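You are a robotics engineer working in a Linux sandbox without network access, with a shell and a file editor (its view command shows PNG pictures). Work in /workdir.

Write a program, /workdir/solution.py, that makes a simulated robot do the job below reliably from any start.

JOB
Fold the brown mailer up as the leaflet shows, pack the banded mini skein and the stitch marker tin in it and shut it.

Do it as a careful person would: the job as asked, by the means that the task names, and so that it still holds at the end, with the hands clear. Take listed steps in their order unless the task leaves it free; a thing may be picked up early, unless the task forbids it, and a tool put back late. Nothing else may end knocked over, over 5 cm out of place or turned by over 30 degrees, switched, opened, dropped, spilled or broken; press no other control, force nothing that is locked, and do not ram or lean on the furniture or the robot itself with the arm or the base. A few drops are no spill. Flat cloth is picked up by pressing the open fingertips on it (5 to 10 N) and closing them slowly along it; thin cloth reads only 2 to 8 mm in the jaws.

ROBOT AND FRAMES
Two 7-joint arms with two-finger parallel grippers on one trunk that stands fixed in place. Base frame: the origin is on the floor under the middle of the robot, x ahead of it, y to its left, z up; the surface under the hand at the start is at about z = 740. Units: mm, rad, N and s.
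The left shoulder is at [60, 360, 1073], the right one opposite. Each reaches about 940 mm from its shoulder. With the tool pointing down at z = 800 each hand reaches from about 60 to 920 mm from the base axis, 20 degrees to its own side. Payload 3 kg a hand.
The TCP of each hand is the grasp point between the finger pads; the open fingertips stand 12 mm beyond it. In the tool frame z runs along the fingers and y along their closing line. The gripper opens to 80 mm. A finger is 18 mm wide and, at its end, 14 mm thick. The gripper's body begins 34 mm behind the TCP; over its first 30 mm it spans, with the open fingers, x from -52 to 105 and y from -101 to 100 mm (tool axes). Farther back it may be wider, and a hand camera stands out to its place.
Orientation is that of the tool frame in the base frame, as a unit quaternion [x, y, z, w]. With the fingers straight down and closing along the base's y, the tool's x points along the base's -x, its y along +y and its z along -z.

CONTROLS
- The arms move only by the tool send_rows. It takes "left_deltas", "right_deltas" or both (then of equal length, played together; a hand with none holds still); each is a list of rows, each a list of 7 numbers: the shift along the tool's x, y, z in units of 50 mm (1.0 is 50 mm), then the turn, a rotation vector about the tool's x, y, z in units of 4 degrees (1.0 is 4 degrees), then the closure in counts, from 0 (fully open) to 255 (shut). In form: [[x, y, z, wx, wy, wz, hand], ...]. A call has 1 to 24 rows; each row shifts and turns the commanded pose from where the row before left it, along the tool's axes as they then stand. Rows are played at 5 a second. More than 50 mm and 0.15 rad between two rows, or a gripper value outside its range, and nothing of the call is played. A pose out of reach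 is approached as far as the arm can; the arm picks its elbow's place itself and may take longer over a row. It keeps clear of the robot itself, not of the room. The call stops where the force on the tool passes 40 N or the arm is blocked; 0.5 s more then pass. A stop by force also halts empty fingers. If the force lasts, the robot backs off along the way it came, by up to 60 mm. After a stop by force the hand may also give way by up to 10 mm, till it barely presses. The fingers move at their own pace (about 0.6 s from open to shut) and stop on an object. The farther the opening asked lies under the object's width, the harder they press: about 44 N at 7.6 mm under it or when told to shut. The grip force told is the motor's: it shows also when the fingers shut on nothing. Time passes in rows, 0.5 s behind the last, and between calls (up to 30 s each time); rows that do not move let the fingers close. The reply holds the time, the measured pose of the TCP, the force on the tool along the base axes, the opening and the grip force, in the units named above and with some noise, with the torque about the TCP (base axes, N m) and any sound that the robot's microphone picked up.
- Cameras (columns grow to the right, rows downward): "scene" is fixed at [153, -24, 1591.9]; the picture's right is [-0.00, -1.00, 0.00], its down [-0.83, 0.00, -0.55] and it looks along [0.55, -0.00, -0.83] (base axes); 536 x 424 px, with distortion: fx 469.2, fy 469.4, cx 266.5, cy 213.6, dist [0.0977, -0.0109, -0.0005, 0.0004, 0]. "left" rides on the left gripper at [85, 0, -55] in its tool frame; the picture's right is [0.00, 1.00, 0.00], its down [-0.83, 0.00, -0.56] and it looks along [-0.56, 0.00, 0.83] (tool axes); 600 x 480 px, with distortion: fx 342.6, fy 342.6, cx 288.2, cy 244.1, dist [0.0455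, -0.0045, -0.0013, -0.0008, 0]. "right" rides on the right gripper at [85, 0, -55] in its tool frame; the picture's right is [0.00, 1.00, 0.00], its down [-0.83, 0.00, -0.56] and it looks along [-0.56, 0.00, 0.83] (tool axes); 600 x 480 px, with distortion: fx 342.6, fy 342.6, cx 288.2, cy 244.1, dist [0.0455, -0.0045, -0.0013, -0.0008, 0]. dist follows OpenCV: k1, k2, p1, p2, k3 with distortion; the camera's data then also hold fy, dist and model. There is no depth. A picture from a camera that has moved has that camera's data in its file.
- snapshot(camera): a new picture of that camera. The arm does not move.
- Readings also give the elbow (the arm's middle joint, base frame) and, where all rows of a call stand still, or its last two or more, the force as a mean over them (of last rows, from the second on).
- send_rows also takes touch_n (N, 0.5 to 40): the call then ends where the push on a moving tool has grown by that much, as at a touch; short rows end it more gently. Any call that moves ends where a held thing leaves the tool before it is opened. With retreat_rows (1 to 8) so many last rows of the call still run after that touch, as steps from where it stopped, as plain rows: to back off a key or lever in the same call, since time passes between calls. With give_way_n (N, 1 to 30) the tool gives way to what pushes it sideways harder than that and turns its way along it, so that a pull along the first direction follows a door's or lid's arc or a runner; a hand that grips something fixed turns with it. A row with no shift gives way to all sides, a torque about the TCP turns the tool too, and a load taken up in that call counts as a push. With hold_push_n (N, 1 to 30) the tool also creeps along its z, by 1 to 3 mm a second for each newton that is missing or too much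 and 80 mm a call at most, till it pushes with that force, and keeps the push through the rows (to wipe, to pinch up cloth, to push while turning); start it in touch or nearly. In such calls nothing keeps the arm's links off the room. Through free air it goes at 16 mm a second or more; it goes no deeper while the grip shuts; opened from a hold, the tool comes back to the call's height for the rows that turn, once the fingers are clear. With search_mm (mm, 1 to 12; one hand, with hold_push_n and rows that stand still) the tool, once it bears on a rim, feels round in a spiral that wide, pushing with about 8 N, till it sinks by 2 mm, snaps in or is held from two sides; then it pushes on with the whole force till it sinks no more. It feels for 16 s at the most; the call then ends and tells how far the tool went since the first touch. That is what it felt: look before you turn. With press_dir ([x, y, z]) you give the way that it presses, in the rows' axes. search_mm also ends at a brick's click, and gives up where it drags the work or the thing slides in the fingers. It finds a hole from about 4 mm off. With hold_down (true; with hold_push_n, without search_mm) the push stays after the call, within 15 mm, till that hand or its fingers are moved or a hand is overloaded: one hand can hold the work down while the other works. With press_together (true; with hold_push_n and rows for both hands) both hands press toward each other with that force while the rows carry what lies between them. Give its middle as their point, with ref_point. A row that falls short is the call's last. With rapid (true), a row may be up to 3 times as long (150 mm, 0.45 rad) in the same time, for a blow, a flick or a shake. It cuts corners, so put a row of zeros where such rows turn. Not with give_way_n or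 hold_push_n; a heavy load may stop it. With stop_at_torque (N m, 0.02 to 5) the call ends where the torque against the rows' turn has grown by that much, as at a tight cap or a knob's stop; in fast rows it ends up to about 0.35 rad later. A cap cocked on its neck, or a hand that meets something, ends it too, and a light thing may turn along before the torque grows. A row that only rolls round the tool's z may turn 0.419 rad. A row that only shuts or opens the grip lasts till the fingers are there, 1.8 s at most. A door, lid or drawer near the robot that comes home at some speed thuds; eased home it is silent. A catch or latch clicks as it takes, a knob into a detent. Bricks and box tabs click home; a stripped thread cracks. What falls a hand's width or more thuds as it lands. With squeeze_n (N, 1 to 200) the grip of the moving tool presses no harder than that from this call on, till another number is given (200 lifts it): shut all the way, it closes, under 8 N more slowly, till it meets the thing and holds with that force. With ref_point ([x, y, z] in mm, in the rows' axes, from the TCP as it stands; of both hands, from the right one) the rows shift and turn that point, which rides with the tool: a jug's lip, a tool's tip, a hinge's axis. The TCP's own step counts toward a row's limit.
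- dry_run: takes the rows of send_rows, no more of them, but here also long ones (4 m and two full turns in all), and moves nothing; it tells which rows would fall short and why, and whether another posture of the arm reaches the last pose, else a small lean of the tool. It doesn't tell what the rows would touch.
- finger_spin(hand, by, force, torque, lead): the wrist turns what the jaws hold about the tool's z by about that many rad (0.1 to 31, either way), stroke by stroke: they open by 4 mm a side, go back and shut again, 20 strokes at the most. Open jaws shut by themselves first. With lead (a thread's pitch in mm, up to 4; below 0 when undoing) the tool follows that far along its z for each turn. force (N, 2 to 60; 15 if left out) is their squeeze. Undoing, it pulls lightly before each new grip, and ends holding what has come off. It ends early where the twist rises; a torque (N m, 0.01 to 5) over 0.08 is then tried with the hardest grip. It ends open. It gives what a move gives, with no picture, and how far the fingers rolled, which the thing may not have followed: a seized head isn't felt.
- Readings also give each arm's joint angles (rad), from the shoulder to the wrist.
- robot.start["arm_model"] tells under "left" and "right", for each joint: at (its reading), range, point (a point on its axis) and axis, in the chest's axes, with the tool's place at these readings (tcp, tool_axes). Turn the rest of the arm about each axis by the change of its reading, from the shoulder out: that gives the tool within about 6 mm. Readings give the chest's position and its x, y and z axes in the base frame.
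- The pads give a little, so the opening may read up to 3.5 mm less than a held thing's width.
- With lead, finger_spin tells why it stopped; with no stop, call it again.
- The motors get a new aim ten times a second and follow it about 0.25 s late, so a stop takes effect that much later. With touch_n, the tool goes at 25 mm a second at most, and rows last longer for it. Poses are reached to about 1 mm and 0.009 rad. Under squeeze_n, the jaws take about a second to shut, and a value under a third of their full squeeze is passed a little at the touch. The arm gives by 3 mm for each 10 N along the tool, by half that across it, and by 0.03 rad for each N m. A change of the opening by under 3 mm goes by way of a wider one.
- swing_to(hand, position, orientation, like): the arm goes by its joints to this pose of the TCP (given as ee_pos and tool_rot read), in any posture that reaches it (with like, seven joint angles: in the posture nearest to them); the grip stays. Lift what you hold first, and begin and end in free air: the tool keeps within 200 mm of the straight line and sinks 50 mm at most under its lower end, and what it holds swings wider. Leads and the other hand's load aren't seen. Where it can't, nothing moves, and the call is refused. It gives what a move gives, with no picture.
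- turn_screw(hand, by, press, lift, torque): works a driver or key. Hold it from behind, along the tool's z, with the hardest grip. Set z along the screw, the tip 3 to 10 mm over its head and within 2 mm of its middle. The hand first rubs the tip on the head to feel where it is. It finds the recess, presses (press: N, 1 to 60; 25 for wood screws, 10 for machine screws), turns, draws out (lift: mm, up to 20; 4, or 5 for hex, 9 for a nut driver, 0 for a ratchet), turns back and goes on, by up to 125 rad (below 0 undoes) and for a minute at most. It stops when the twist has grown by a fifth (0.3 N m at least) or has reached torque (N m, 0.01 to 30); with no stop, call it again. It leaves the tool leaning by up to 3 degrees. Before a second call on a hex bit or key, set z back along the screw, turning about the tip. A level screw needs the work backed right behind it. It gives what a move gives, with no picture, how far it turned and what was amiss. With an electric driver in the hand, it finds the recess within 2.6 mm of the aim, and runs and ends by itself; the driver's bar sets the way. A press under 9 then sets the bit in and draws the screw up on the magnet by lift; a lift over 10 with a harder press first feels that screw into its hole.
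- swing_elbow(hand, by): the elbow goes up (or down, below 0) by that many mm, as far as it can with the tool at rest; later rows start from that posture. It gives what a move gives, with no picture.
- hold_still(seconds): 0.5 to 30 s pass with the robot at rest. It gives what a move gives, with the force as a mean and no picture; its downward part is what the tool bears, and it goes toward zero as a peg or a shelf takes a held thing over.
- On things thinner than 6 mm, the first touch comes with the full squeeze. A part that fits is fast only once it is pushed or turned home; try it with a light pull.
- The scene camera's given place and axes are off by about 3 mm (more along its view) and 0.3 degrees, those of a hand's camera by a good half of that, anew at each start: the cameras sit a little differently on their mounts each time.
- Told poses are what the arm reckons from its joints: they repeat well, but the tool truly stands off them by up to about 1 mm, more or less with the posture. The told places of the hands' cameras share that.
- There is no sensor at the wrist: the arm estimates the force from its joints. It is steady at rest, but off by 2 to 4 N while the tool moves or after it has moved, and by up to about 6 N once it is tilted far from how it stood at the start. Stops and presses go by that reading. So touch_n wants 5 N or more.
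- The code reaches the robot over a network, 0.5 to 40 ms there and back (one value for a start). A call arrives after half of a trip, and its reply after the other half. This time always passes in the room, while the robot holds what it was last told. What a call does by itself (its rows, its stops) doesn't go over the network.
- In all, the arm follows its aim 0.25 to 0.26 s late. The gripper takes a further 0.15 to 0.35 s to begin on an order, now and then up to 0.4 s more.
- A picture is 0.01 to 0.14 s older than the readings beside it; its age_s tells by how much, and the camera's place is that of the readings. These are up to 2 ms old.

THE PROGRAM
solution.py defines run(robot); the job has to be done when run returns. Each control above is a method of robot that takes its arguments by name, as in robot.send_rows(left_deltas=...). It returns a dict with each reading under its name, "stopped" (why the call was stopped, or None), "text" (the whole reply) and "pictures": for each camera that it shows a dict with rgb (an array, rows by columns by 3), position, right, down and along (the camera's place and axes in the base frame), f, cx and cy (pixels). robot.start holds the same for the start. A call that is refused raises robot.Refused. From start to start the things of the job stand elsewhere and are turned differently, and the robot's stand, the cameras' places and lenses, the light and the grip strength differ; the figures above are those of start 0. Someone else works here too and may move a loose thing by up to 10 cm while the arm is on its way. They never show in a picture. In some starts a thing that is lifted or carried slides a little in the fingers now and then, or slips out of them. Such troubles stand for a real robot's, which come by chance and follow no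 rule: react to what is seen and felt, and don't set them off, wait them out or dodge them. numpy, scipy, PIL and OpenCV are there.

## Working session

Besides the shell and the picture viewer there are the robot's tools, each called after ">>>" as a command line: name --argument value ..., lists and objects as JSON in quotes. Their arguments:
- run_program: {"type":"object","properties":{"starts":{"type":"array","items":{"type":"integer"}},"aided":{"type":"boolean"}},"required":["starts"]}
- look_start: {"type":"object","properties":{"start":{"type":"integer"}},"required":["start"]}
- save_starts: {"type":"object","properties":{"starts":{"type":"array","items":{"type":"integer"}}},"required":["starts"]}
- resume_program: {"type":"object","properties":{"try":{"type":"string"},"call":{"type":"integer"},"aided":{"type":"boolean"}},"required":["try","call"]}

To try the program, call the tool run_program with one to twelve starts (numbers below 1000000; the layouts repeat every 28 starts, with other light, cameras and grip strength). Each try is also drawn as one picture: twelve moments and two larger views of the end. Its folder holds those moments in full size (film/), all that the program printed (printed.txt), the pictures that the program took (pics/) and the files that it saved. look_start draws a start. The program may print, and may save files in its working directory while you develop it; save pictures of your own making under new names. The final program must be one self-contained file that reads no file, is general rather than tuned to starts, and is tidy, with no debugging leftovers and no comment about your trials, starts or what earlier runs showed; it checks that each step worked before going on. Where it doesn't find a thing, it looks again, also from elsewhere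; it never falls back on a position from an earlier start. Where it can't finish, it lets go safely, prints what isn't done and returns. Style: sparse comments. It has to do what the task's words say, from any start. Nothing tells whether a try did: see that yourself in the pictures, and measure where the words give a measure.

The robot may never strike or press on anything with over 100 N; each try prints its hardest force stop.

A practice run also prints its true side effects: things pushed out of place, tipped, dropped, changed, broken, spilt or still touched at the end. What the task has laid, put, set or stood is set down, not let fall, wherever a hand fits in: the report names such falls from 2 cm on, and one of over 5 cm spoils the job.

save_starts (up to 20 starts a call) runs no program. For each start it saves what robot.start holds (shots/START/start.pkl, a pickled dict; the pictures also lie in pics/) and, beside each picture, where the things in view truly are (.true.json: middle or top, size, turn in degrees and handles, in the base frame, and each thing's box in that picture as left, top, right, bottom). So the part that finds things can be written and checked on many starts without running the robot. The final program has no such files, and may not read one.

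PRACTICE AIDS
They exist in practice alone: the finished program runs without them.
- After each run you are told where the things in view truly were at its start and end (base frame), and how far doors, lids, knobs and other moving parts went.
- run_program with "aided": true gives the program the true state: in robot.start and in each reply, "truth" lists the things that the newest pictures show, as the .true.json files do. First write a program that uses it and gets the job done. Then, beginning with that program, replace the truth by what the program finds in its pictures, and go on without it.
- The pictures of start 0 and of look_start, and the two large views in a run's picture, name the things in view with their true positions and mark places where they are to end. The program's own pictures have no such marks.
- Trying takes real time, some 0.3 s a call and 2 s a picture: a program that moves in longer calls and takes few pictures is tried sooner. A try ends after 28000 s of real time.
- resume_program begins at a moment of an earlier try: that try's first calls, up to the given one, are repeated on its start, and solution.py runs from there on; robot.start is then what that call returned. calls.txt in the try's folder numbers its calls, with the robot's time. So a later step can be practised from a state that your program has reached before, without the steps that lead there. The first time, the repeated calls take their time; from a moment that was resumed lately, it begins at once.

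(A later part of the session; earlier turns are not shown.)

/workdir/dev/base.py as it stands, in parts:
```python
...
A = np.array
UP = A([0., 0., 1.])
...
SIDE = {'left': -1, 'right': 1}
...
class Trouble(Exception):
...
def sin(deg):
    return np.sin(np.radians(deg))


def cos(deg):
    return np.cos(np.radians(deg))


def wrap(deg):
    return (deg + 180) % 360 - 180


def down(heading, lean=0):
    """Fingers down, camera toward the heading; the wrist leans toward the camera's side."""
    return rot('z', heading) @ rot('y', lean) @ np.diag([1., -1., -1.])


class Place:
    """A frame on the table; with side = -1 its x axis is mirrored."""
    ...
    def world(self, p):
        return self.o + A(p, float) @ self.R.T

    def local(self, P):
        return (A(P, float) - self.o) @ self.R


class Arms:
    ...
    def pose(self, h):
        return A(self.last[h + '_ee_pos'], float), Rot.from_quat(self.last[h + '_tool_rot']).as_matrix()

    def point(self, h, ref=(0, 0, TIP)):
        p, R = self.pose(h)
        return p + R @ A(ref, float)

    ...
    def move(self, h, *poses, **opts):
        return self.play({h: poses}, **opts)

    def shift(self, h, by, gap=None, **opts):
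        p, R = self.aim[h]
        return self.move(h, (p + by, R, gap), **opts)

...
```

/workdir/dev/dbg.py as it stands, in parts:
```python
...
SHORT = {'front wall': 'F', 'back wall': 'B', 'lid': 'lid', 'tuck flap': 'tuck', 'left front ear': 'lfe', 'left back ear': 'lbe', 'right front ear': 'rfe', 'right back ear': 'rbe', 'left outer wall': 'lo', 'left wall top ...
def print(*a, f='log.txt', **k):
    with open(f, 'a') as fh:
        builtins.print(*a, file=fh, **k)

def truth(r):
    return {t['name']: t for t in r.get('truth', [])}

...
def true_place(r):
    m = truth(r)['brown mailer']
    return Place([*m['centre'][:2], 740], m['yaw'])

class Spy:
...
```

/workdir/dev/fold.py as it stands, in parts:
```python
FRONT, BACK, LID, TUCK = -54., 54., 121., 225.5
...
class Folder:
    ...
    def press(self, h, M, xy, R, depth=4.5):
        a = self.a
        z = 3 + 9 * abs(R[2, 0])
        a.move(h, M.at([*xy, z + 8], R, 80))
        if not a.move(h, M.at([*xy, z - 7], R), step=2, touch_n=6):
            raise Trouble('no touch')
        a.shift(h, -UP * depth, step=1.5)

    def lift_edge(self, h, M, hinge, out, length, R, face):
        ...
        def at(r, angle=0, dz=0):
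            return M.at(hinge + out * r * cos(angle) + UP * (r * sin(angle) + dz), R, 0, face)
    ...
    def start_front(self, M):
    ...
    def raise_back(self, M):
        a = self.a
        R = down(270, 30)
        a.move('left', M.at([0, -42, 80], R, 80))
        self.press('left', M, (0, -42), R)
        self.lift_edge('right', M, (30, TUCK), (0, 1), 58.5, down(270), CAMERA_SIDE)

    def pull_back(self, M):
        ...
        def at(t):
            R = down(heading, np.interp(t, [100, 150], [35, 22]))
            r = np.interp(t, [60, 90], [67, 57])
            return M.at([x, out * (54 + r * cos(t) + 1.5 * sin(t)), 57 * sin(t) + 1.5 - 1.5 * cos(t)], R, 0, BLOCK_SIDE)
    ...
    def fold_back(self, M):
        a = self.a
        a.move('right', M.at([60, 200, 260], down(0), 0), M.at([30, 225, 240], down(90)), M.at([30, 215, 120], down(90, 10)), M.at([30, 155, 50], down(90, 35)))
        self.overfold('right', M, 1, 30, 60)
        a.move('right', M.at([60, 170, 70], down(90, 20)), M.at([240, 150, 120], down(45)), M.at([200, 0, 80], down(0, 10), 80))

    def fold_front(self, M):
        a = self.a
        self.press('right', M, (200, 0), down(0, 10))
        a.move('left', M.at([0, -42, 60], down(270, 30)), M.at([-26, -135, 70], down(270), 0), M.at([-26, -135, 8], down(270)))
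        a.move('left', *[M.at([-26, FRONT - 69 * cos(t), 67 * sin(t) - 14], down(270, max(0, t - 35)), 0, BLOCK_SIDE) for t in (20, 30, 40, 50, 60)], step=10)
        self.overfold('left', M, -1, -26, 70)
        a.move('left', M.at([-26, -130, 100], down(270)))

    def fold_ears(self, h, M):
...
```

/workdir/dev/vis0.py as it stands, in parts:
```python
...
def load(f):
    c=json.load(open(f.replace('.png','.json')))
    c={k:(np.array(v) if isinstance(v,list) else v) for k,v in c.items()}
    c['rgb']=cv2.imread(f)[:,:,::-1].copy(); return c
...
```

```bash
cd /workdir; cat dev/base.py dev/dbg.py dev/fold.py dev/e1.py dev/mk.sh dev/log.sh
```

```text
import numpy as np
import cv2
from scipy.spatial.transform import Rotation as Rot

A = np.array
UP = A([0., 0., 1.])
HANDS = ('left', 'right')
SIDE = {'left': -1, 'right': 1}
OTHER = {'left': 'right', 'right': 'left'}
TIP = 12.0


class Trouble(Exception):
    pass


def unit(v):
    v = A(v, float)
    return v / np.linalg.norm(v)


def rot(axis, deg):
    return Rot.from_euler(axis, deg, degrees=True).as_matrix()


def sin(deg):
    return np.sin(np.radians(deg))


def cos(deg):
    return np.cos(np.radians(deg))


def wrap(deg):
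    return (deg + 180) % 360 - 180


def down(heading, lean=0):
    """Fingers down, camera toward the heading; the wrist leans toward the camera's side."""
    return rot('z', heading) @ rot('y', lean) @ np.diag([1., -1., -1.])


class Place:
    """A frame on the table; with side = -1 its x axis is mirrored."""

    def __init__(self, origin, yaw, side=1):
        self.o, self.yaw, self.side = A(origin, float), yaw, side
        self.R = rot('z', yaw) @ np.diag([side, 1., 1.])

    def of(self, hand):
        return Place(self.o, self.yaw, SIDE[hand])

    def at(self, p, R, gap=None, ref=(0, 0, TIP)):
        """The hand pose that puts the tool point ref at p."""
        tcp = self.o + self.R @ (A(p, float) - R @ A(ref, float))
        return tcp, self.R @ R @ np.diag([1., self.side, 1.]), gap

    def world(self, p):
        return self.o + A(p, float) @ self.R.T

    def local(self, P):
        return (A(P, float) - self.o) @ self.R


class Arms:
    def __init__(self, robot):
        self.robot = robot
        self.last = robot.start
        self.gap = {h: float(robot.start[h + '_width']) for h in HANDS}
        self.aim = {h: self.pose(h) for h in HANDS}

    def pose(self, h):
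        return A(self.last[h + '_ee_pos'], float), Rot.from_quat(self.last[h + '_tool_rot']).as_matrix()

    def point(self, h, ref=(0, 0, TIP)):
        p, R = self.pose(h)
        return p + R @ A(ref, float)

    def force(self, h):
        return A(self.last.get(h + '_mean force', self.last[h + '_wrist_force']), float)

    def width(self, h):
        return self.last[h + '_width']

    def wait(self, seconds):
        self.last = self.robot.hold_still(seconds=seconds)

    def move(self, h, *poses, **opts):
        return self.play({h: poses}, **opts)

    def shift(self, h, by, gap=None, **opts):
        p, R = self.aim[h]
        return self.move(h, (p + by, R, gap), **opts)

    def jaws(self, h, gap, **opts):
        self.move(h, *[(*self.aim[h], gap)] * 2, **opts)
        return self.width(h)

    def play(self, paths, step=40., turn=8.4, **opts):
        """Moves the hands through their lists of (position, rotation, gap); tells whether a touch ended it."""
        rows = self.subdivide(paths, step, turn)
        for i in range(0, len(rows), 24):
            part, before = rows[i:i + 24], dict(self.aim)
            deltas = {h + '_deltas': [self.row(h, *r[h]) for r in part] for h in paths}
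            self.last = self.robot.send_rows(**deltas, **opts)
            why = self.last['stopped']
            short = [v for k, v in self.last.items() if 'out of reach' in k]
            if why and not short and 'as much as was asked' in why:
                for h in paths:
                    self.aim[h] = self.nearest(h, [before[h]] + [r[h][:2] for r in part])
                return True
            if why or short:
                for h in HANDS if why else paths:
                    self.aim[h] = self.pose(h)
                raise Trouble(why or 'out of reach: %s' % short[0])
        return False

    def subdivide(self, paths, step, turn):
        now = {h: (*self.aim[h], self.gap[h]) for h in paths}
        rows = []
        for goals in zip(*paths.values()):
            legs = {h: (p - now[h][0], Rot.from_matrix(now[h][1].T @ R).as_rotvec(), now[h][2] if g is None else g)
                    for h, (p, R, g) in zip(paths, goals)}
            size = max(max(np.linalg.norm(d) / step, np.degrees(np.linalg.norm(w)) / turn) for d, w, _ in legs.values())
            n = max(1, int(np.ceil(size - 1e-6)))
            rows += [{h: (now[h][0] + d * k / n, now[h][1] @ Rot.from_rotvec(w * k / n).as_matrix(), g)
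                      for h, (d, w, g) in legs.items()} for k in range(1, n + 1)]
            now = rows[-1]
        return rows

    def row(self, h, p, R, gap):
        p0, R0 = self.aim[h]
        self.aim[h], self.gap[h] = (p, R), gap
        turn = np.degrees(Rot.from_matrix(R0.T @ R).as_rotvec())
        return [*map(float, R0.T @ (p - p0) / 50), *map(float, turn / 4), int(np.clip(round(255 - gap * 255 / 80), 0, 255))]

    def nearest(self, h, line):
        here, spots = self.pose(h)[0], []
        for (a, _), (b, R) in zip(line, line[1:]):
            t = np.clip((here - a) @ (b - a) / max((b - a) @ (b - a), 1e-9), 0, 1)
            spots.append((a + t * (b - a), R))
        return min(spots, key=lambda s: np.linalg.norm(s[0] - here))

import builtins, traceback, pickle
np.set_printoptions(precision=1, suppress=True, linewidth=200)
SHORT = {'front wall': 'F', 'back wall': 'B', 'lid': 'lid', 'tuck flap': 'tuck', 'left front ear': 'lfe', 'left back ear': 'lbe', 'right front ear': 'rfe', 'right back ear': 'rbe', 'left outer wall': 'lo', 'left wall top': 'lt', 'left inner wall': 'li', 'right outer wall': 'ro', 'right wall top': 'rt', 'right inner wall': 'ri', 'left lid wing': 'lw', 'right lid wing': 'rw'}

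def print(*a, f='log.txt', **k):
    with open(f, 'a') as fh:
        builtins.print(*a, file=fh, **k)

def truth(r):
    return {t['name']: t for t in r.get('truth', [])}

def angles(r):
    T = truth(r)
    s = ' '.join('%s=%.0f' % (v, T['brown mailer ' + k]['now']) for k, v in SHORT.items() if 'brown mailer ' + k in T and abs(T['brown mailer ' + k]['now']) > 1)
    m = T.get('brown mailer')
    return s + (' | %d %d %d y%d t%d' % (*m['centre'], m['yaw'], m['tilt']) if m else '')

def true_place(r):
    m = truth(r)['brown mailer']
    return Place([*m['centre'][:2], 740], m['yaw'])

class Spy:
    def __init__(self, robot):
        self._r = robot; self.start = robot.start; self.Refused = robot.Refused; self.n = 0; self.M = None
    def __getattr__(self, name):
        def call(**k):
            r = getattr(self._r, name)(**k)
            if name == 'dry_run': return r
            self.n += 1
            st = [f for f in traceback.extract_stack()[:-1] if f.name not in ('play', 'move', 'shift', 'jaws', 'wait')][-1]
            M = self.M() if self.M else true_place(r) if 'brown mailer' in truth(r) else Place([0, 0, 740], 0)
            s = ''
            for h in HANDS:
                if h + '_deltas' in k:
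                    p = A(r[h + '_ee_pos']) + Rot.from_quat(r[h + '_tool_rot']).as_matrix()[:, 2] * TIP
                    s += ' %s(%.0f %.0f %.1f)F(%.0f %.0f %.0f)w%.1f' % (h[0], *M.local(p), *(A(r[h + '_wrist_force']) @ M.R), r[h + '_width'])
            odd = [l[:130] for l in r['text'].split('\n') if not l.startswith(('left_', 'right_', 'chest', 'time', 'left joints', 'right joints', 'stops so')) and name != 'snapshot']
            odd = ['touch' if 'as much as' in l else l for l in odd]
            print('%d %.0fs %s%s %s %s' % (self.n, r.get('time', 0), st.name if name != 'snapshot' else 'pic', s, angles(r), ' '.join(odd)))
            with open('trace.pkl', 'ab') as fh:
                pickle.dump((self.n, name, {a: b for a, b in r.items() if a != 'pictures'}), fh)
            return r
        return call

FRONT, BACK, LID, TUCK = -54., 54., 121., 225.5
BLOCK_SIDE, CAMERA_SIDE = (-9, 0, TIP), (9, 0, TIP)


class Folder:
    def __init__(self, arms):
        self.a = arms

    def press(self, h, M, xy, R, depth=4.5):
        a = self.a
        z = 3 + 9 * abs(R[2, 0])
        a.move(h, M.at([*xy, z + 8], R, 80))
        if not a.move(h, M.at([*xy, z - 7], R), step=2, touch_n=6):
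            raise Trouble('no touch')
        a.shift(h, -UP * depth, step=1.5)

    def lift_edge(self, h, M, hinge, out, length, R, face):
        a = self.a
        hinge, out = A([*hinge, 0.]), A([*out, 0.])

        def at(r, angle=0, dz=0):
            return M.at(hinge + out * r * cos(angle) + UP * (r * sin(angle) + dz), R, 0, face)
        a.move(h, at(length + 7, 0, 40), at(length + 7, 0, 7))
        a.move(h, at(length + 7, 0, -5), step=1.5, touch_n=6)
        z = M.local(a.point(h, face))[2] + .1
        r = length - 5.5
        a.move(h, *[at(r + d, 0, z) for d in (10, 8, 7, 6, 5, 4, 3, 2, 1, 0, 0)],
               *[at(r, t, z) for t in (1, 3, 6, 10, 15, 20, 26, 33, 40, 47, 54, 60)])
        a.move(h, at(length + 8, 55), at(length + 12, 25), at(length + 8, 0, 4))

    def start_front(self, M):
        a = self.a
        R = down(90, 30)
        a.move('left', M.at([-120, -160, 150], down(270), 0))
        a.move('right', M.at([100, 60, 200], down(0)), M.at([-10, 30, 80], R, 80))
        self.press('right', M, (-10, 30), R)
        self.lift_edge('left', M, (-26, FRONT), (0, -1), 67.5, down(270), BLOCK_SIDE)
        a.move('left', M.at([-26, -140, 80], down(270)))
        a.move('right', M.at([-10, 30, 40], R), M.at([60, 170, 100], down(0)), M.at([40, 280, 70], down(270), 0))

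    def raise_back(self, M):
        a = self.a
        R = down(270, 30)
        a.move('left', M.at([0, -42, 80], R, 80))
        self.press('left', M, (0, -42), R)
        self.lift_edge('right', M, (30, TUCK), (0, 1), 58.5, down(270), CAMERA_SIDE)

    def pull_back(self, M):
        a = self.a
        G = down(0)
        a.move('right', M.at([30, 300, 70], down(270)), M.at([40, 265, 80], G, 36), M.at([40, 265, 16], G))
        a.move('right', *[M.at([40, TUCK + 60 * cos(t) - 18, 60 * sin(t) - 13], G) for t in (30, 40, 50, 60, 72)], step=10)
        a.jaws('right', 0, squeeze_n=15)
        path = []
        for back in range(0, 96, 5):
            lid = back + min(28, 8 + back)
            path.append(M.at([40, BACK + 67 * cos(back) + 104.5 * cos(lid), 44 + 67 * sin(back) + 104.5 * sin(lid)], G))
        a.move('right', *path[:8])
        a.move('right', *path[8:])
        a.wait(5)
        a.move('right', *path[:10:-1])
        a.jaws('right', 50)
        a.shift('right', UP * 40)

    def overfold(self, h, M, out, x, start, top=160):
        a = self.a
        heading = 90 * out

        def at(t):
            R = down(heading, np.interp(t, [100, 150], [35, 22]))
            r = np.interp(t, [60, 90], [67, 57])
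            return M.at([x, out * (54 + r * cos(t) + 1.5 * sin(t)), 57 * sin(t) + 1.5 - 1.5 * cos(t)], R, 0, BLOCK_SIDE)
        a.move(h, *[at(t) for t in range(start, 91, 10)], step=15)
        a.move(h, *[at(t) for t in range(100, 131, 10)])
        a.move(h, *[at(t) for t in range(136, top + 1, 2)])
        a.wait(6)
        a.move(h, *[at(t) for t in range(150, 59, -10)])

    def fold_back(self, M):
        a = self.a
        a.move('right', M.at([60, 200, 260], down(0), 0), M.at([30, 225, 240], down(90)), M.at([30, 215, 120], down(90, 10)), M.at([30, 155, 50], down(90, 35)))
        self.overfold('right', M, 1, 30, 60)
        a.move('right', M.at([60, 170, 70], down(90, 20)), M.at([240, 150, 120], down(45)), M.at([200, 0, 80], down(0, 10), 80))

    def fold_front(self, M):
        a = self.a
        self.press('right', M, (200, 0), down(0, 10))
        a.move('left', M.at([0, -42, 60], down(270, 30)), M.at([-26, -135, 70], down(270), 0), M.at([-26, -135, 8], down(270)))
        a.move('left', *[M.at([-26, FRONT - 69 * cos(t), 67 * sin(t) - 14], down(270, max(0, t - 35)), 0, BLOCK_SIDE) for t in (20, 30, 40, 50, 60)], step=10)
        self.overfold('left', M, -1, -26, 70)
        a.move('left', M.at([-26, -130, 100], down(270)))

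    def fold_ears(self, h, M):
        a = self.a
        M = M.of(h)
        R = down(180, -70)
        a.move(h, M.at([180, -120, 130], rot('y', 35) @ down(240), 0), M.at([180, -112, 80], R))
        for s in (-1, 1):
            a.move(h, M.at([165, s * 112, 42], R, 0))
            a.move(h, *[M.at([x, s * y, 42], R) for x, y in ((114, 112), (114, 55), (108, 35), (98, 22), (84, 18))], step=15)
            a.move(h, M.at([150, s * 18, 42], R))
        a.move(h, M.at([140, 0, 40], R, 36))
        R = down(180, -67)
        a.move(h, M.at([60, 0, 36], R), step=12)
        a.jaws(h, 68)
        a.wait(6)
        a.jaws(h, 36)
        a.move(h, M.at([140, 0, 40], R), step=20)

def run(robot):
    robot = Spy(robot)
    a = Arms(robot); f = Folder(a)
    P = lambda: true_place(a.last)
    try:
        M = P()
        a.move('left', M.at([-150, -50, 330], down(270)))
        a.move('right', M.at([150, -50, 330], down(270)))
        robot.snapshot(camera='left'); r = robot.snapshot(camera='right')
        print([k for k in SHORT if 'brown mailer ' + k not in truth(r)])
        f.start_front(P())
        f.raise_back(P())
        f.pull_back(P())
        f.fold_back(P())
        f.fold_front(P())
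        f.fold_ears('left', P())
    except Trouble as e:
        print('TROUBLE', e)
cd /workdir; cat dev/base.py dev/dbg.py "$@" > solution.py; python3 -m py_compile solution.py
cd /workdir; d=$(ls -d runs/* | tail -1); echo $d; cat $(find $d -name log.txt)
```

View /workdir/runs/016_start27/film.png

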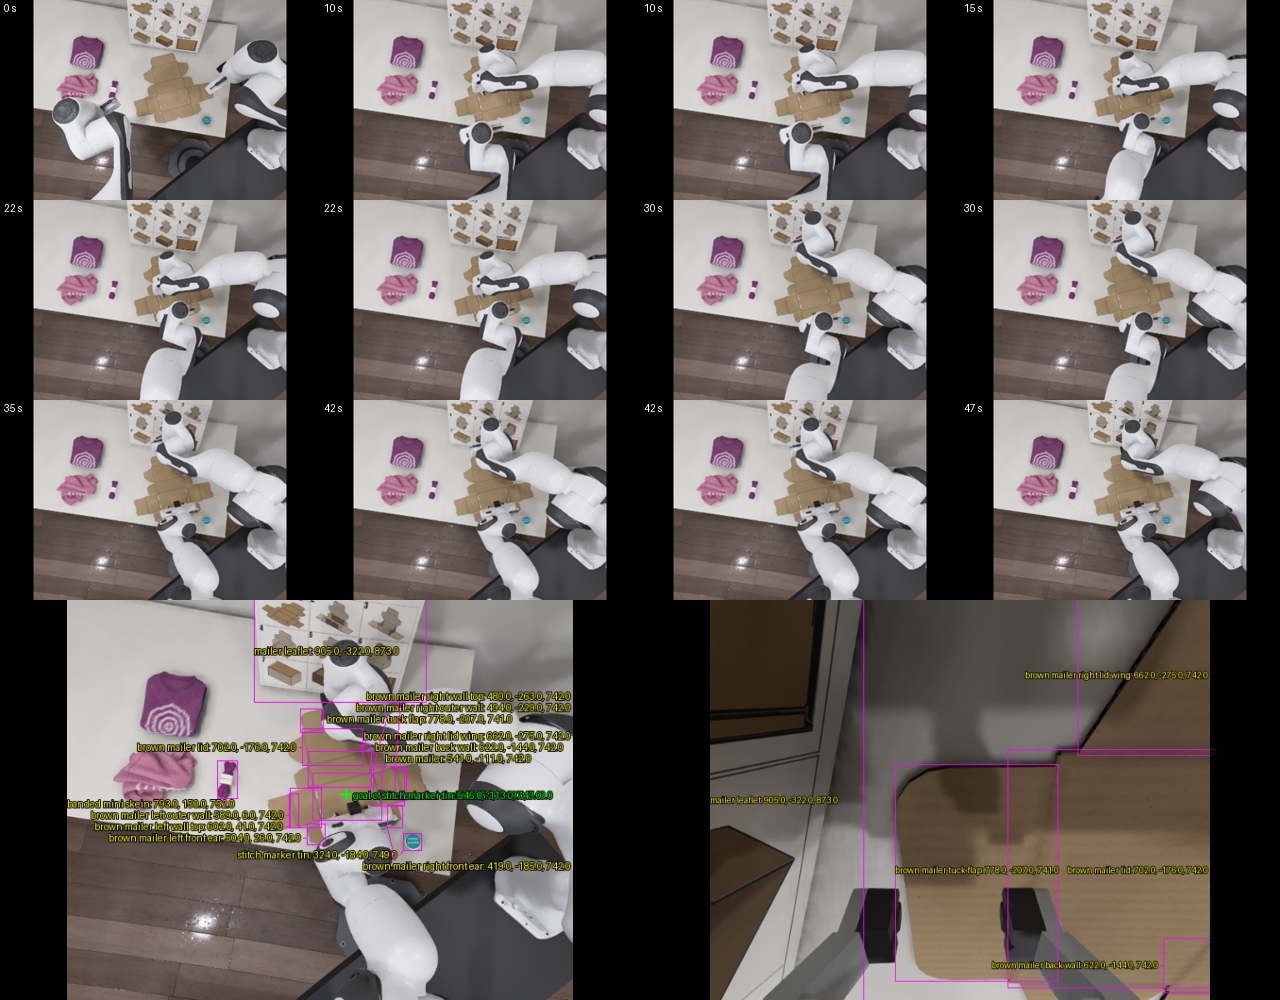

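View /workdir/start0/pics/000_scene.png

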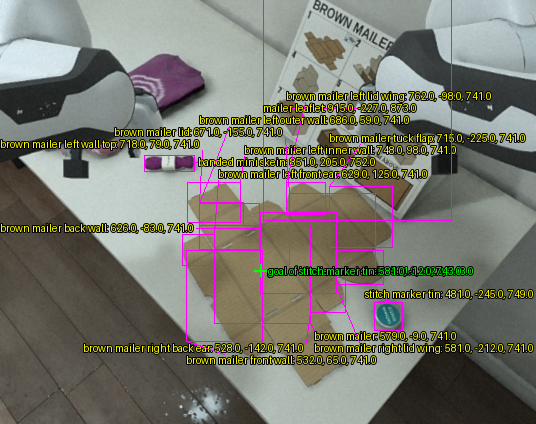

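```bash
cd /workdir; cat dev/vis0.py dev/geo.py; python3 - <<'E'
import json,glob,numpy as np
for s in range(28):
    T={}
    for f in glob.glob(f'shots/{s}/pics/*.true.json'):
        d=json.load(open(f))
        for t in (d if isinstance(d,list) else d.get('things',d)):
            T[t['name']]=t
    m=T.get('brown mailer');L=T.get('mailer leaflet')
    if s==0: print(list(T)); print(m, L)
    def c(t): return np.array(t.get('centre',t.get('middle',t.get('top'))))[:2]
    if not L or not m: print(s,'none'); continue
    yaw=L['yaw']; u=np.array([np.cos(np.radians(yaw)),np.sin(np.radians(yaw))]); n=np.array([-u[1],u[0]])
    o=c(L)-n*536
    f=lambda t:'(%4d %4d)'%((c(t)-o)@u,(c(t)-o)@n) if t else '-'
    oth=[f(t) for k,t in T.items() if 'mailer' not in k and 'skein' not in k and 'tin' not in k]
    print(s,'yaw',round(yaw),'o',o.round(),'blank',f(m),round((m['yaw']-yaw+180)%360-180),'tin',f(T.get('stitch marker tin')),'sk',f(T.get('banded mini skein')),*oth)
E
```

```text
import json,numpy as np,cv2
def load(f):
    c=json.load(open(f.replace('.png','.json')))
    c={k:(np.array(v) if isinstance(v,list) else v) for k,v in c.items()}
    c['rgb']=cv2.imread(f)[:,:,::-1].copy(); return c
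def project(c,P):
    d=np.asarray(P,float)-c['position']
    z=d@c['along'];x=d@c['right']/z;y=d@c['down']/z
    k1,k2,p1,p2,k3=c['dist'];r=x*x+y*y;g=1+k1*r+k2*r*r+k3*r**3
    return np.stack([c['f']*(x*g+2*p1*x*y+p2*(r+2*x*x))+c['cx'],c['fy']*(y*g+p1*(r+2*y*y)+2*p2*x*y)+c['cy']],-1)
import json,glob,numpy as np,collections
D=collections.defaultdict(list)
for i in range(28):
    T={}
    for f in glob.glob(f'shots/{i}/pics/*.true.json'):
        for t in json.load(open(f))['things']: T[t['name']]=t
    m=T['brown mailer'];c=np.array(m['centre']);a=np.radians(m['yaw'])
    R=np.array([[np.cos(a),np.sin(a),0],[-np.sin(a),np.cos(a),0],[0,0,1]])
    for n,t in T.items():
        if 'pivot' in t: D[n].append(np.r_[(R@(t['pivot']-c))[:2],(R@(t['centre']-c))[:2]])
for n in sorted(D): print(n,len(D[n]),np.mean(D[n],0).round(1))
['brown mailer', 'banded mini skein', 'brown mailer inside', 'stitch marker tin', 'brown mailer left front ear', 'brown mailer right lid wing', 'brown mailer left inner wall', 'brown mailer left wall top', 'brown mailer tuck flap', 'brown mailer lid', 'brown mailer left outer wall', 'brown mailer right back ear', 'brown mailer front wall', 'brown mailer back wall', 'mailer leaflet', 'brown mailer left lid wing']
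{'name': 'brown mailer', 'centre': [579.0, -9.0, 741.0], 'size': [186.0, 108.0, 3.0], 'yaw': -148.0, 'tilt': 0, 'foot_top_z': [740.0, 743.0], 'box': [-32, -12, 119, 153]} {'name': 'mailer leaflet', 'centre': [915.0, -227.0, 873.0], 'size': [420.0, 193.0, 265.0], 'yaw': -135.0, 'tilt': 0, 'foot_top_z': [740.0, 1005.0], 'box': [-29, 286, 89, 445]}
0 yaw -135 o [536. 152.] blank (  83  144) -13 tin ( 319  241) sk (-260  185)
1 none
2 none
3 none
4 none
5 yaw -135 o [483.  12.] blank ( -49   72) 23 tin ( 222   68) sk (-374   61)
6 none
7 none
8 none
9 none
10 yaw -91 o [256. 227.] blank ( -66  153) 38 tin ( 213  136) sk (-364  149)
11 none
12 none
13 yaw -137 o [509. 140.] blank ( -69  183) -123 tin ( 288  157) sk (-295  163)
14 none
15 none
16 yaw -134 o [552. 112.] blank (  52  118) -11 tin ( 336  141) sk (-275   74)
17 none
18 none
19 none
20 yaw -138 o [585. 146.] blank (  73  111) 5 tin ( 417  137) sk (-256  142)
21 none
22 none
23 none
24 none
25 yaw -131 o [508. 139.] blank ( -26  153) -34 tin ( 272  272) sk (-380  108)
26 none
27 none
```

```bash
cd /workdir; python3 - <<'E'
import re
s=open('dev/fold.py').read()
old=s[s.index("    def press("):s.index("    def lift_edge")]
new='''    def press(self, h, M, xy, R, force=18):
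        a = self.a
        z = 3 + 9 * abs(R[2, 0])
        a.move(h, M.at([*xy, z + 8], R, 80))
        if not a.move(h, M.at([*xy, z - 7], R), step=2, touch_n=6):
            raise Trouble('no touch')
        p, R = a.aim[h]
        a.move(h, *[(p, R, None)] * 4, hold_push_n=force, hold_down=True, press_dir=list(map(float, -R[2])))
        a.aim[h] = (a.pose(h)[0], R)

    def slide(self, h, M, goal):
        a = self.a
        spot, turn = A([0, 42, 0.]), wrap(goal.yaw - M.yaw)
        R = down(-SIDE[h] * 125 - turn / 2 - M.yaw)
        a.move(h, M.at(spot + UP * 60, R, 80))
        self.press(h, M, spot[:2], R, 9)
        spot[2] = M.local(a.point(h))[2]
        a.move(h, goal.at(spot, R), step=10, turn=4, hold_push_n=9)
        a.aim[h] = (a.pose(h)[0], a.aim[h][1])
        a.shift(h, UP * 60)

'''
s=s.replace(old,new)
s=s.replace("M.at([40, 280, 70], down(270), 0))","M.at([self.x, 280, 70], down(270), 0))")
s=s.replace("self.lift_edge('right', M, (30, TUCK)","self.lift_edge('right', M, (self.x, TUCK)")
s=s.replace("M.at([30, 300, 70], down(270)), M.at([40, 265, 80], G, 36), M.at([40, 265, 16], G)","M.at([self.x, 296, 70], down(270)), M.at([self.x, 265, 80], G, 36), M.at([self.x, 265, 16], G)")
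s=s.replace("M.at([40, TUCK +","M.at([self.x, TUCK +").replace("M.at([40, BACK +","M.at([self.x, BACK +")
s=s.replace("        self.a = arms\n","        self.a = arms\n        self.x = -20\n")
open('dev/fold.py','w').write(s)
E
cat > dev/e1.py <<'E'

def run(robot):
    robot = Spy(robot)
    a = Arms(robot); f = Folder(a)
    P = lambda: true_place(a.last)
    try:
        M = P()
        f.slide('left', M, Place([520, -88, 740], -110))
        M = P()
        a.move('left', M.at([-100, -150, 330], down(270)))
        a.move('right', M.at([100, 150, 330], down(270, 15)))
        robot.snapshot(camera='left'); r = robot.snapshot(camera='right')
        print([k for k in SHORT if 'brown mailer ' + k not in truth(r)])
        f.start_front(P())
        f.raise_back(P())
        f.pull_back(P())
        f.fold_back(P())
        f.fold_front(P())
        f.fold_ears('left', P())
    except Trouble as e:
        print('TROUBLE', e)
E
sh dev/mk.sh dev/fold.py dev/e1.py
```

```text
(no output)
```

>>> run_program --starts '[27]' --aided true

```text
start 27: the program ran to its end; ended at 27 s after 17 calls; force stops 1, the hardest at 40 N; side effects: yarn box is still touched; picture: runs/017_start27/film.png
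truly, at the start (base frame, mm): brown mailer middle [535.0, -109.0, 741.0], turned -112.0 degrees; banded mini skein middle [793.0, 150.0, 752.0], turned 133.0 degrees; brown mailer inside top [539.0, -111.0, 743.0], turned -112.0 degrees; stitch marker tin middle [324.0, -184.0, 749.0], turned -124.0 degrees; brown mailer right inner wall middle [461.0, -295.0, 741.0], turned to 0.0 degrees (shut 90.0, open 0.0); brown mailer right wall top middle [475.0, -261.0, 741.0], turned to 0.0 degrees (shut 90.0, open 0.0); brown mailer right outer wall middle [488.0, -227.0, 741.0], turned to -0.0 degrees (shut 90.0, open 0.0); brown mailer right front ear middle [413.0, -183.0, 741.0], turned to -0.0 degrees (shut 90.0, open 0.0); brown mailer right back ear middle [573.0, -247.0, 741.0], turned to 0.0 degrees (shut 90.0, open 0.0); brown mailer left inner wall middle [609.0, 77.0, 741.0], turned to 0.0 degrees (shut 90.0, open 0.0); brown mailer left wall top middle [596.0, 43.0, 741.0], turned to 0.0 degrees (shut 90.0, open 0.0); brown mailer front wall middle [454.0, -77.0, 741.0], turned to 0.0 degrees (shut 90.0, open 0.0); brown mailer right lid wing middle [657.0, -272.0, 741.0], turned to 0.0 degrees (shut 90.0, open 0.0); brown mailer left outer wall middle [582.0, 9.0, 741.0], turned to -0.0 degrees (shut 90.0, open 0.0); brown mailer back wall middle [617.0, -141.0, 741.0], turned to -0.0 degrees (shut 90.0, open 0.0); brown mailer left front ear middle [497.0, 29.0, 741.0], turned to -0.0 degrees (shut 90.0, open 0.0)
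truly, at the end (base frame, mm): brown mailer middle [531.0, -101.0, 741.0], turned -112.0 degrees; banded mini skein middle [793.0, 150.0, 752.0], turned 133.0 degrees; brown mailer inside top [534.0, -103.0, 743.0], turned -112.0 degrees; stitch marker tin middle [324.0, -184.0, 749.0], turned -124.0 degrees; brown mailer back wall middle [612.0, -134.0, 741.0], turned to 0.0 degrees (shut 90.0, open 0.0); brown mailer front wall middle [449.0, -69.0, 742.0], turned to 0.0 degrees (shut 90.0, open 0.0); brown mailer left front ear middle [492.0, 36.0, 742.0], turned to 0.0 degrees (shut 90.0, open 0.0); brown mailer left back ear middle [653.0, -27.0, 742.0], turned to 0.1 degrees (shut 90.0, open 0.0); brown mailer left outer wall middle [577.0, 17.0, 742.0], turned to 0.0 degrees (shut 90.0, open 0.0); brown mailer right back ear middle [569.0, -239.0, 742.0], turned to 0.1 degrees (shut 90.0, open 0.0); brown mailer lid middle [692.0, -165.0, 742.0], turned to -0.0 degrees (shut 90.0, open 0.0); brown mailer right outer wall middle [484.0, -220.0, 742.0], turned to 0.0 degrees (shut 90.0, open 0.0); brown mailer right front ear middle [409.0, -176.0, 742.0], turned to 0.0 degrees (shut 90.0, open 0.0); brown mailer left wall top middle [591.0, 51.0, 742.0], turned to 0.0 degrees (shut 90.0, open 0.0); brown mailer left lid wing middle [731.0, -66.0, 742.0], turned to 0.0 degrees (shut 90.0, open 0.0); brown mailer right wall top middle [470.0, -254.0, 742.0], turned to -0.0 degrees (shut 90.0, open 0.0)
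truly, parts that move: brown mailer right inner wall turns from 90 (shut) to 0 (open) degrees: 0 at the start, 0 to 0 on the way, -0 at the end; brown mailer right wall top turns from 90 (shut) to 0 (open) degrees: 0 at the start, 0 to 0 on the way, -0 at the end; brown mailer right outer wall turns from 90 (shut) to 0 (open) degrees: -0 at the start, -0 to -0 on the way, 0 at the end; brown mailer right front ear turns from 90 (shut) to 0 (open) degrees: -0 at the start, -0 to -0 on the way, 0 at the end; brown mailer right back ear turns from 90 (shut) to 0 (open) degrees: 0 at the start, 0 to 0.1 on the way, 0.1 at the end; brown mailer left inner wall turns from 90 (shut) to 0 (open) degrees: 0 at the start, 0 to 0 on the way, 0 at the end; brown mailer left wall top turns from 90 (shut) to 0 (open) degrees: 0 at the start, 0 to 0 on the way, 0 at the end; brown mailer front wall turns from 90 (shut) to 0 (open) degrees: 0 at the start, 0 to 0 on the way, 0 at the end
```

```bash
cd /workdir; sh dev/log.sh
```

```text
runs/017_start27
1 3s slide l(0 42 60.7)F(0 -1 -0)w80.1  | 535 -109 741 y-112 t0 
2 4s press l(0 42 11.7)F(0 -0 0)w80.1  | 535 -109 741 y-112 t0 
3 6s press l(1 42 2.7)F(1 -1 1)w80.1  | 535 -109 741 y-112 t0 touch
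4 7s press l(1 42 2.5)F(1 -3 9)w79.8  | 535 -109 741 y-112 t0 
5 8s slide l(-10 29 2.7)F(4 3 9)w80.1  | 530 -102 741 y-112 t0 
6 9s slide l(-12 27 56.9)F(1 0 -2)w80.1  | 530 -102 741 y-112 t0 
7 11s run l(-101 -152 324.1)F(1 0 -0)w80.1  | 530 -102 741 y-112 t0 
8 13s run r(99 150 330.7)F(0 -1 -2)w80.1  | 530 -102 741 y-112 t0 
9 0s pic  | 530 -102 741 y-112 t0 
10 0s pic  | 530 -102 741 y-112 t0 
['left back ear', 'right front ear', 'left inner wall', 'right inner wall', 'left lid wing']
11 14s start_front l(-122 -163 144.4)F(1 -0 1)w0.0  | 530 -102 741 y-112 t0 
12 20s start_front r(-11 29 80.5)F(1 0 1)w80.1  | 530 -102 741 y-112 t0 
13 20s press r(-10 30 16.1)F(0 -1 -0)w80.1  | 530 -102 741 y-112 t0 
14 22s press r(-10 29 7.5)F(1 0 1)w80.1  | 530 -102 741 y-112 t0 touch
15 24s press r(-10 30 7.2)F(5 -5 18)w79.8  | 530 -102 741 y-112 t0 
16 25s lift_edge l(-26 -142 1.9)F(0 -1 2)w0.0  | 531 -101 741 y-112 t0 
17 27s lift_edge l(-26 -142 -0.2)F(2 -0 -0)w0.0  | 531 -101 741 y-112 t0 stopped in row 4 (left hand): the force on the tool passed its limit at 40 N (the readings are from after the stop); the commanded
TROUBLE stopped in row 4 (left hand): the force on the tool passed its limit at 40 N (the readings are from after the stop); the commanded pose is now the measured one
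```

View /workdir/runs/017_start27/film.png

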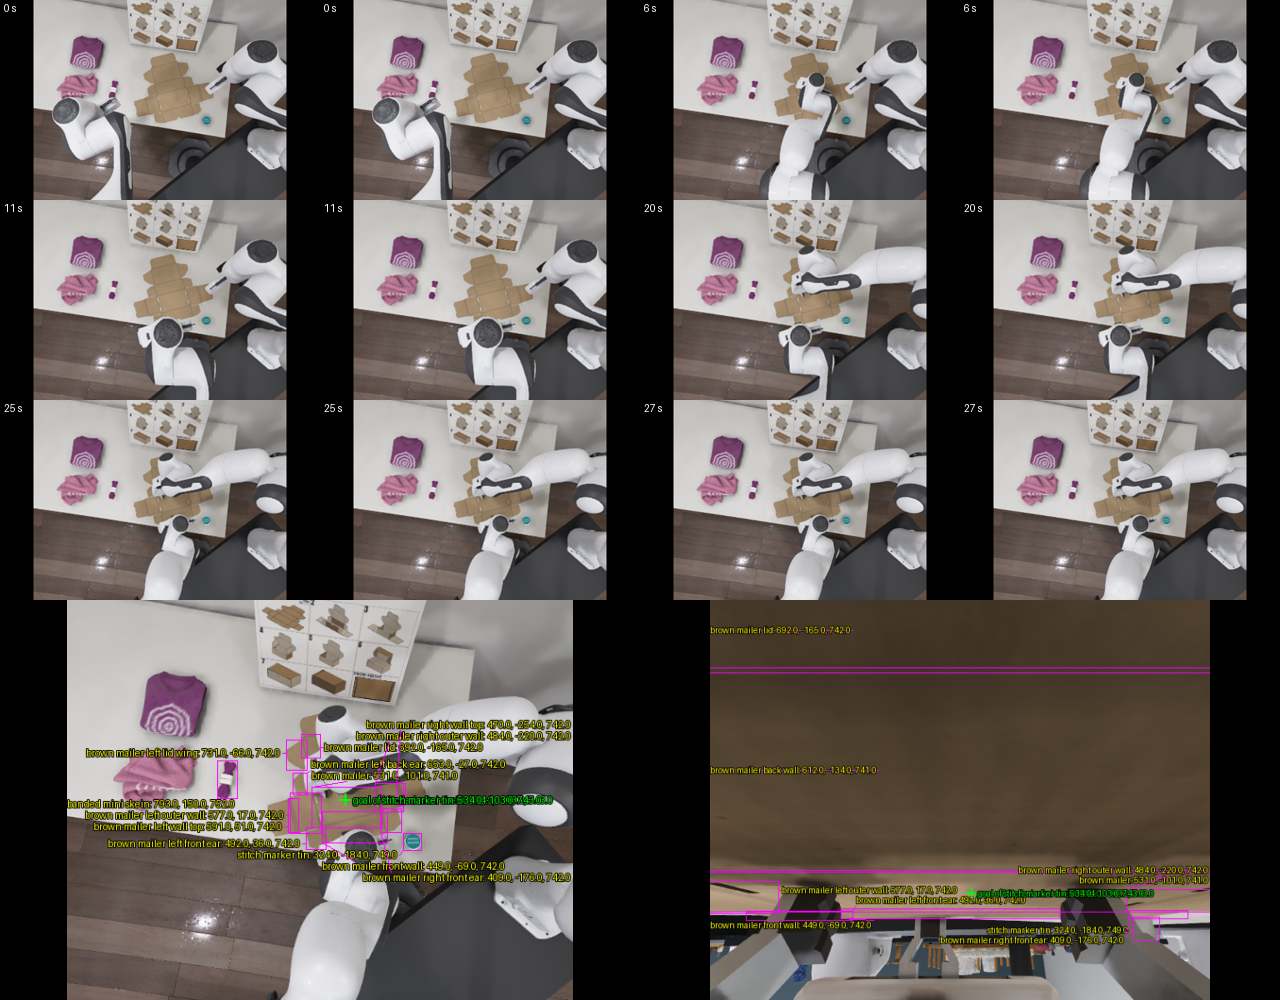

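```bash
cd /workdir; ls runs/017_start27 runs/017_start27/*/; python3 - <<'E'
import pickle,glob
f=open(glob.glob('runs/017_start27/**/trace.pkl',recursive=True)[0],'rb')
while True:
    try: n,name,r=pickle.load(f)
    except EOFError: break
    if n in (4,5,16,17): print(n,r['text'][:1500],'\n')
E
```

```text
runs/017_start27:
calls.txt
film
film.png
log.txt
pics
printed.txt
solution.py
trace.pkl

runs/017_start27/film/:
00_0s.png
01_0s.png
02_6s.png
03_6s.png
04_11s.png
05_11s.png
06_20s.png
07_20s.png
08_25s.png
09_25s.png
10_27s.png
11_27s.png

runs/017_start27/pics/:
000_left.json
000_left.png
000_right.json
000_right.png
000_scene.json
000_scene.png
011_left.json
011_left.png
012_right.json
012_right.png
4 time: 7.0
left_ee_pos: [573.9, -125.3, 754.5]
left_tool_rot: [0.47, 0.883, -0.001, 0.001]
left_wrist_force: [-3.2, 0.6, 9.0]
left_mean force: [-2.85, 0.38, 7.84]
left_still pressing with: 9
left_moment: [-0.09, -0.28, 0.1]
left_width: 79.8
left_gripper_force: 0.0
left_joint angles: [0.545, 0.956, 0.257, 1.478, -0.309, 0.745, -0.052]
left_elbow: [309.2, 183.9, 1190.0]
right_ee_pos: [453.4, -278.5, 1054.3]
right_tool_rot: [0.0, 1.0, 0.0, 0.0]
right_wrist_force: [0.7, 0.9, 0.0]
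right_mean force: [1.07, 0.83, -0.14]
right_moment: [-0.14, -0.07, 0.14]
right_width: 80.1
right_gripper_force: 0.1
right_joint angles: [0.105, -0.428, 0.096, 2.555, 0.047, 1.012, 0.166]
right_elbow: [3.0, -358.2, 1394.9]
left joints allow a turn about the tool's z of: [3.84, -2.618]
chest position: [-0.2, -0.1, 1073.2]
chest axes: [[1.0, 0.0, 0.0002], [0.0, 1.0, 0.0], [-0.0002, 0.0, 1.0]] 

5 time: 8.1
left_ee_pos: [560.5, -103.9, 754.7]
left_tool_rot: [0.454, 0.891, -0.001, 0.002]
left_wrist_force: [1.2, -4.5, 8.7]
left_moment: [0.2, -0.47, -0.14]
left_width: 80.1
left_gripper_force: 0.0
left_joint angles: [0.525, 0.888, 0.25, 1.611, -0.307, 0.679, -0.017]
left_elbow: [306.1, 194.0, 1209.9]
right_ee_pos: [453.5, -278.4, 1054.3]
right_tool_rot: [0.0, 1.0, 0.0, 0.0]
right_wrist_force: [0.5, -0.3, -0.1]
right_moment: [0.21, 0.0, 0.11]
right_width: 80.1
right_gripper_force: 0.0
right_joint angles: [0.105, -0.428, 0.096, 2.555, 0.047, 1.012, 0.166]
right_elbow: [3.0, -358.2, 1394.9]
left joints allow a turn about the tool's z of: [4.014, -2.618]
chest position: [-0.2, -0.1, 1073.2]
chest axes: [[1.0, 0.0, 0.0002], [0.0, 1.0, 0.0], [-0.0002, 0.0, 1.0]] 

16 time: 25.4
left_ee_pos: [409.4, -23.4, 753.9]
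left_tool_rot: [0.191, 0.982, 0.0, -0.003]
left_wrist_force: [-1.2, 0.0, 1.5]
left_moment: [-0.01, -0.28, -0.01]
left_width: 0.0
left_gripper_force: 27.7
left_joint angles: [0.593, 0.559, 0.195, 2.272, -0.304, 0.337, 0.663]
left_elbow: [247.0, 215.2, 1298.2]
right_ee_pos: [566.9, -105.7, 757.6]
right_tool_rot: [0.948, -0.184, -0.254, -0.049]
right_wrist_force: [-5.1, -3.5, 17.8]
right_still pressing with: 18
right_moment: [0.17, 0.0, 0.04]
right_width: 79.8
right_gripper_force: 0.0
right_joint angles: [-0.017, 0.819, 0.421, 1.791, 0.042, 0.984, -2.447]
right_elbow: [343.1, -331.0, 1233.9]
left joints allow a turn about the tool's z of: [4.887, -2.443]
chest position: [-0.4, -0.1, 1073.2]
chest axes: [[1.0, -0.0001, 0.0004], [0.0001, 1.0, 0.0], [-0.0004, 0.0, 1.0]] 

17 time: 26.6
left_ee_pos: [409.3, -23.9, 751.8]
left_tool_rot: [0.191, 0.982, -0.001, -0.001]
left_wrist_force: [-0.7, -1.7, -0.1]
left_moment: [0.06, -0.21, -0.09]
left_width: 0.0
left_gripper_force: 0.6
left_joint angles: [0.599, 0.564, 0.19, 2.272, -0.307, 0.33, 0.667]
left_elbow: [247.0, 214.1, 1296.9]
right_ee_pos: [567.0, -105.9, 757.9]
right_tool_rot: [0.948, -0.184, -0.254, -0.049]
right_wrist_force: [-1.6, -1.1, 1.1]
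right_moment: [0.27, -0.23, 0.08]
right_width: 79.8
right_gripper_force: 0.1
right_joint angles: [-0.017, 0.817, 0.422, 1.792, 0.042, 0.984, -2.447]
right_elbow: [341.8, -330.9, 1234.9]
left joints allow a turn about the tool's z of: [4.887, -2.443]
chest position: [-0.0, -0.1, 1073.2]
chest axes: [[1.0, 0.0, 0.0], [0.0, 1.0, 0.0], [0.0, 0.0, 1.0]]
stops so far: 1, the hardest at 40 N
stopped in row 4 (left hand): the force on the tool passed its limit at 40 N (the readings are from after the stop); the commanded pose is now the measured one 
```

```bash
cd /workdir; python3 - <<'E'
s=open('dev/base.py').read()
s=s.replace('''    def jaws(self''','''    def sync(self, h):
        self.aim[h] = (self.pose(h)[0], self.aim[h][1])

    def jaws(self''')
open('dev/base.py','w').write(s)
E
cat > dev/e2.py <<'E'

def run(robot):
    robot = Spy(robot)
    a = Arms(robot); f = Folder(a)
    P = lambda: true_place(a.last)
    h = 'left'
    def test(dxy, turn, force, step, tr, mode):
        M = P()
        spot = A([0, 42, 0.])
        R = down(125 - turn / 2 - M.yaw)
        G = Place([0, 0, 740], M.yaw + turn)
        G.o = G.o + M.world(spot + A([*dxy, 0])) - G.world(spot)
        print('TEST', dxy, turn, force, step, mode, 'goal', G.o, G.yaw)
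        a.move(h, M.at(spot + UP * 30, R, 80), M.at(spot + UP * 11, R))
        a.move(h, M.at(spot - UP * 5, R), step=2, touch_n=6)
        spot[2] = M.local(a.aim[h][0])[2] - 12
        if mode == 'hold':
            a.move(h, *[M.at(spot, R)] * 5, G.at(spot, R), step=step, turn=tr, hold_push_n=force)
        else:
            spot[2] -= force
            a.move(h, M.at(spot, R), step=1)
            a.move(h, G.at(spot, R), step=step, turn=tr)
        a.sync(h)
        a.shift(h, UP * 30); a.sync(h)
    try:
        test((-20, -20), 0, 9, 2, 2, 'hold')
        test((20, -10), 0, 20, 4, 2, 'hold')
        test((-30, 0), 0, 4, 6, 2, 'pos')
        test((0, 0), 30, 15, 6, 2, 'hold')
        test((20, 0), -30, 4, 6, 4, 'pos')
    except Trouble as e:
        print('TROUBLE', e)
E
sh dev/mk.sh dev/fold.py dev/e2.py
```

```text
(no output)
```

>>> run_program --starts '[27]' --aided true

```text
start 27: the program ran to its end; ended at 15 s after 7 calls; force stops 1, the hardest at 40 N; side effects: yarn box back is still touched; picture: runs/018_start27/film.png
truly, at the start (base frame, mm): brown mailer middle [535.0, -109.0, 741.0], turned -112.0 degrees; banded mini skein middle [793.0, 150.0, 752.0], turned 133.0 degrees; brown mailer inside top [539.0, -111.0, 743.0], turned -112.0 degrees; stitch marker tin middle [324.0, -184.0, 749.0], turned -124.0 degrees; brown mailer right inner wall middle [461.0, -295.0, 741.0], turned to 0.0 degrees (shut 90.0, open 0.0); brown mailer right wall top middle [475.0, -261.0, 741.0], turned to 0.0 degrees (shut 90.0, open 0.0); brown mailer right outer wall middle [488.0, -227.0, 741.0], turned to -0.0 degrees (shut 90.0, open 0.0); brown mailer right front ear middle [413.0, -183.0, 741.0], turned to -0.0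 degrees (shut 90.0, open 0.0); brown mailer right back ear middle [573.0, -247.0, 741.0], turned to 0.0 degrees (shut 90.0, open 0.0); brown mailer left inner wall middle [609.0, 77.0, 741.0], turned to 0.0 degrees (shut 90.0, open 0.0); brown mailer left wall top middle [596.0, 43.0, 741.0], turned to 0.0 degrees (shut 90.0, open 0.0); brown mailer front wall middle [454.0, -77.0, 741.0], turned to 0.0 degrees (shut 90.0, open 0.0); brown mailer right lid wing middle [657.0, -272.0, 741.0], turned to 0.0 degrees (shut 90.0, open 0.0); brown mailer left outer wall middle [582.0, 9.0, 741.0], turned to -0.0 degrees (shut 90.0, open 0.0); brown mailer back wall middle [617.0, -141.0, 741.0], turned to -0.0 degrees (shut 90.0, open 0.0); brown mailer left front ear middle [497.0, 29.0, 741.0], turned to -0.0 degrees (shut 90.0, open 0.0)
truly, at the end (base frame, mm): brown mailer middle [530.0, -96.0, 741.0], turned -112.0 degrees; banded mini skein middle [793.0, 150.0, 752.0], turned 133.0 degrees; stitch marker tin middle [324.0, -184.0, 749.0], turned -124.0 degrees; brown mailer back wall middle [611.0, -128.0, 741.0], turned to -0.0 degrees (shut 90.0, open 0.0); brown mailer left back ear middle [652.0, -22.0, 742.0], turned to 0.1 degrees (shut 90.0, open 0.0); brown mailer right back ear middle [567.0, -233.0, 742.0], turned to 0.0 degrees (shut 90.0, open 0.0); brown mailer front wall middle [449.0, -63.0, 742.0], turned to 0.0 degrees (shut 90.0, open 0.0); brown mailer lid middle [691.0, -160.0, 742.0], turned to 0.1 degrees (shut 90.0, open 0.0); brown mailer left outer wall middle [577.0, 22.0, 742.0], turned to 0.0 degrees (shut 90.0, open 0.0); brown mailer right outer wall middle [483.0, -214.0, 742.0], turned to 0.1 degrees (shut 90.0, open 0.0); brown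 mailer left lid wing middle [730.0, -60.0, 742.0], turned to 0.0 degrees (shut 90.0, open 0.0); brown mailer left wall top middle [590.0, 57.0, 742.0], turned to 0.0 degrees (shut 90.0, open 0.0); brown mailer right lid wing middle [651.0, -259.0, 742.0], turned to 0.0 degrees (shut 90.0, open 0.0); brown mailer right wall top middle [469.0, -248.0, 742.0], turned to -0.0 degrees (shut 90.0, open 0.0); brown mailer left front ear middle [492.0, 42.0, 742.0], turned to 0.0 degrees (shut 90.0, open 0.0); brown mailer right front ear middle [408.0, -170.0, 742.0], turned to 0.0 degrees (shut 90.0, open 0.0)
truly, parts that move: brown mailer right inner wall turns from 90 (shut) to 0 (open) degrees: 0 at the start, 0 to 0 on the way, 0 at the end; brown mailer right wall top turns from 90 (shut) to 0 (open) degrees: 0 at the start, 0 to 0 on the way, -0 at the end; brown mailer right outer wall turns from 90 (shut) to 0 (open) degrees: -0 at the start, -0 to 0.1 on the way, 0.1 at the end; brown mailer right front ear turns from 90 (shut) to 0 (open) degrees: -0 at the start, -0 to -0 on the way, 0 at the end; brown mailer right back ear turns from 90 (shut) to 0 (open) degrees: 0 at the start, 0 to 0 on the way, 0 at the end; brown mailer left inner wall turns from 90 (shut) to 0 (open) degrees: 0 at the start, 0 to 0 on the way, 0 at the end; brown mailer left wall top turns from 90 (shut) to 0 (open) degrees: 0 at the start, 0 to 0 on the way, 0 at the end; brown mailer front wall turns from 90 (shut) to 0 (open) degrees: 0 at the start, 0 to 0 on the way, 0 at the end
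```

```bash
cd /workdir; sh dev/log.sh
```

```text
runs/018_start27
TEST (-20, -20) 0 9 2 hold goal [523.9 -83.  740. ] -112.0
1 3s test l(0 42 11.0)F(0 -1 1)w80.1  | 535 -109 741 y-112 t0 
2 5s test l(1 41 2.8)F(0 0 -0)w80.1  | 536 -109 741 y-112 t0 touch
3 10s test l(-7 36 2.7)F(6 2 10)w80.1  | 529 -95 741 y-112 t0 
4 10s test l(-9 33 26.3)F(1 -0 -1)w80.1  | 529 -94 742 y-112 t0 
TEST (20, -10) 0 20 4 hold goal [ 512.2 -108.8  740. ] -112.0
5 11s test l(1 43 11.6)F(1 -1 0)w80.1  | 529 -94 742 y-112 t0 
6 13s test l(-1 42 2.9)F(1 -1 2)w80.1  | 529 -95 741 y-112 t0 touch
7 15s test l(-1 42 2.7)F(1 -1 2)w80.1  | 530 -96 741 y-112 t0 stopped in row 7 (left hand): the force on the tool passed its limit at 40 N (the readings are from after the stop); the commanded
TROUBLE stopped in row 7 (left hand): the force on the tool passed its limit at 40 N (the readings are from after the stop); the commanded pose is now the measured one
```

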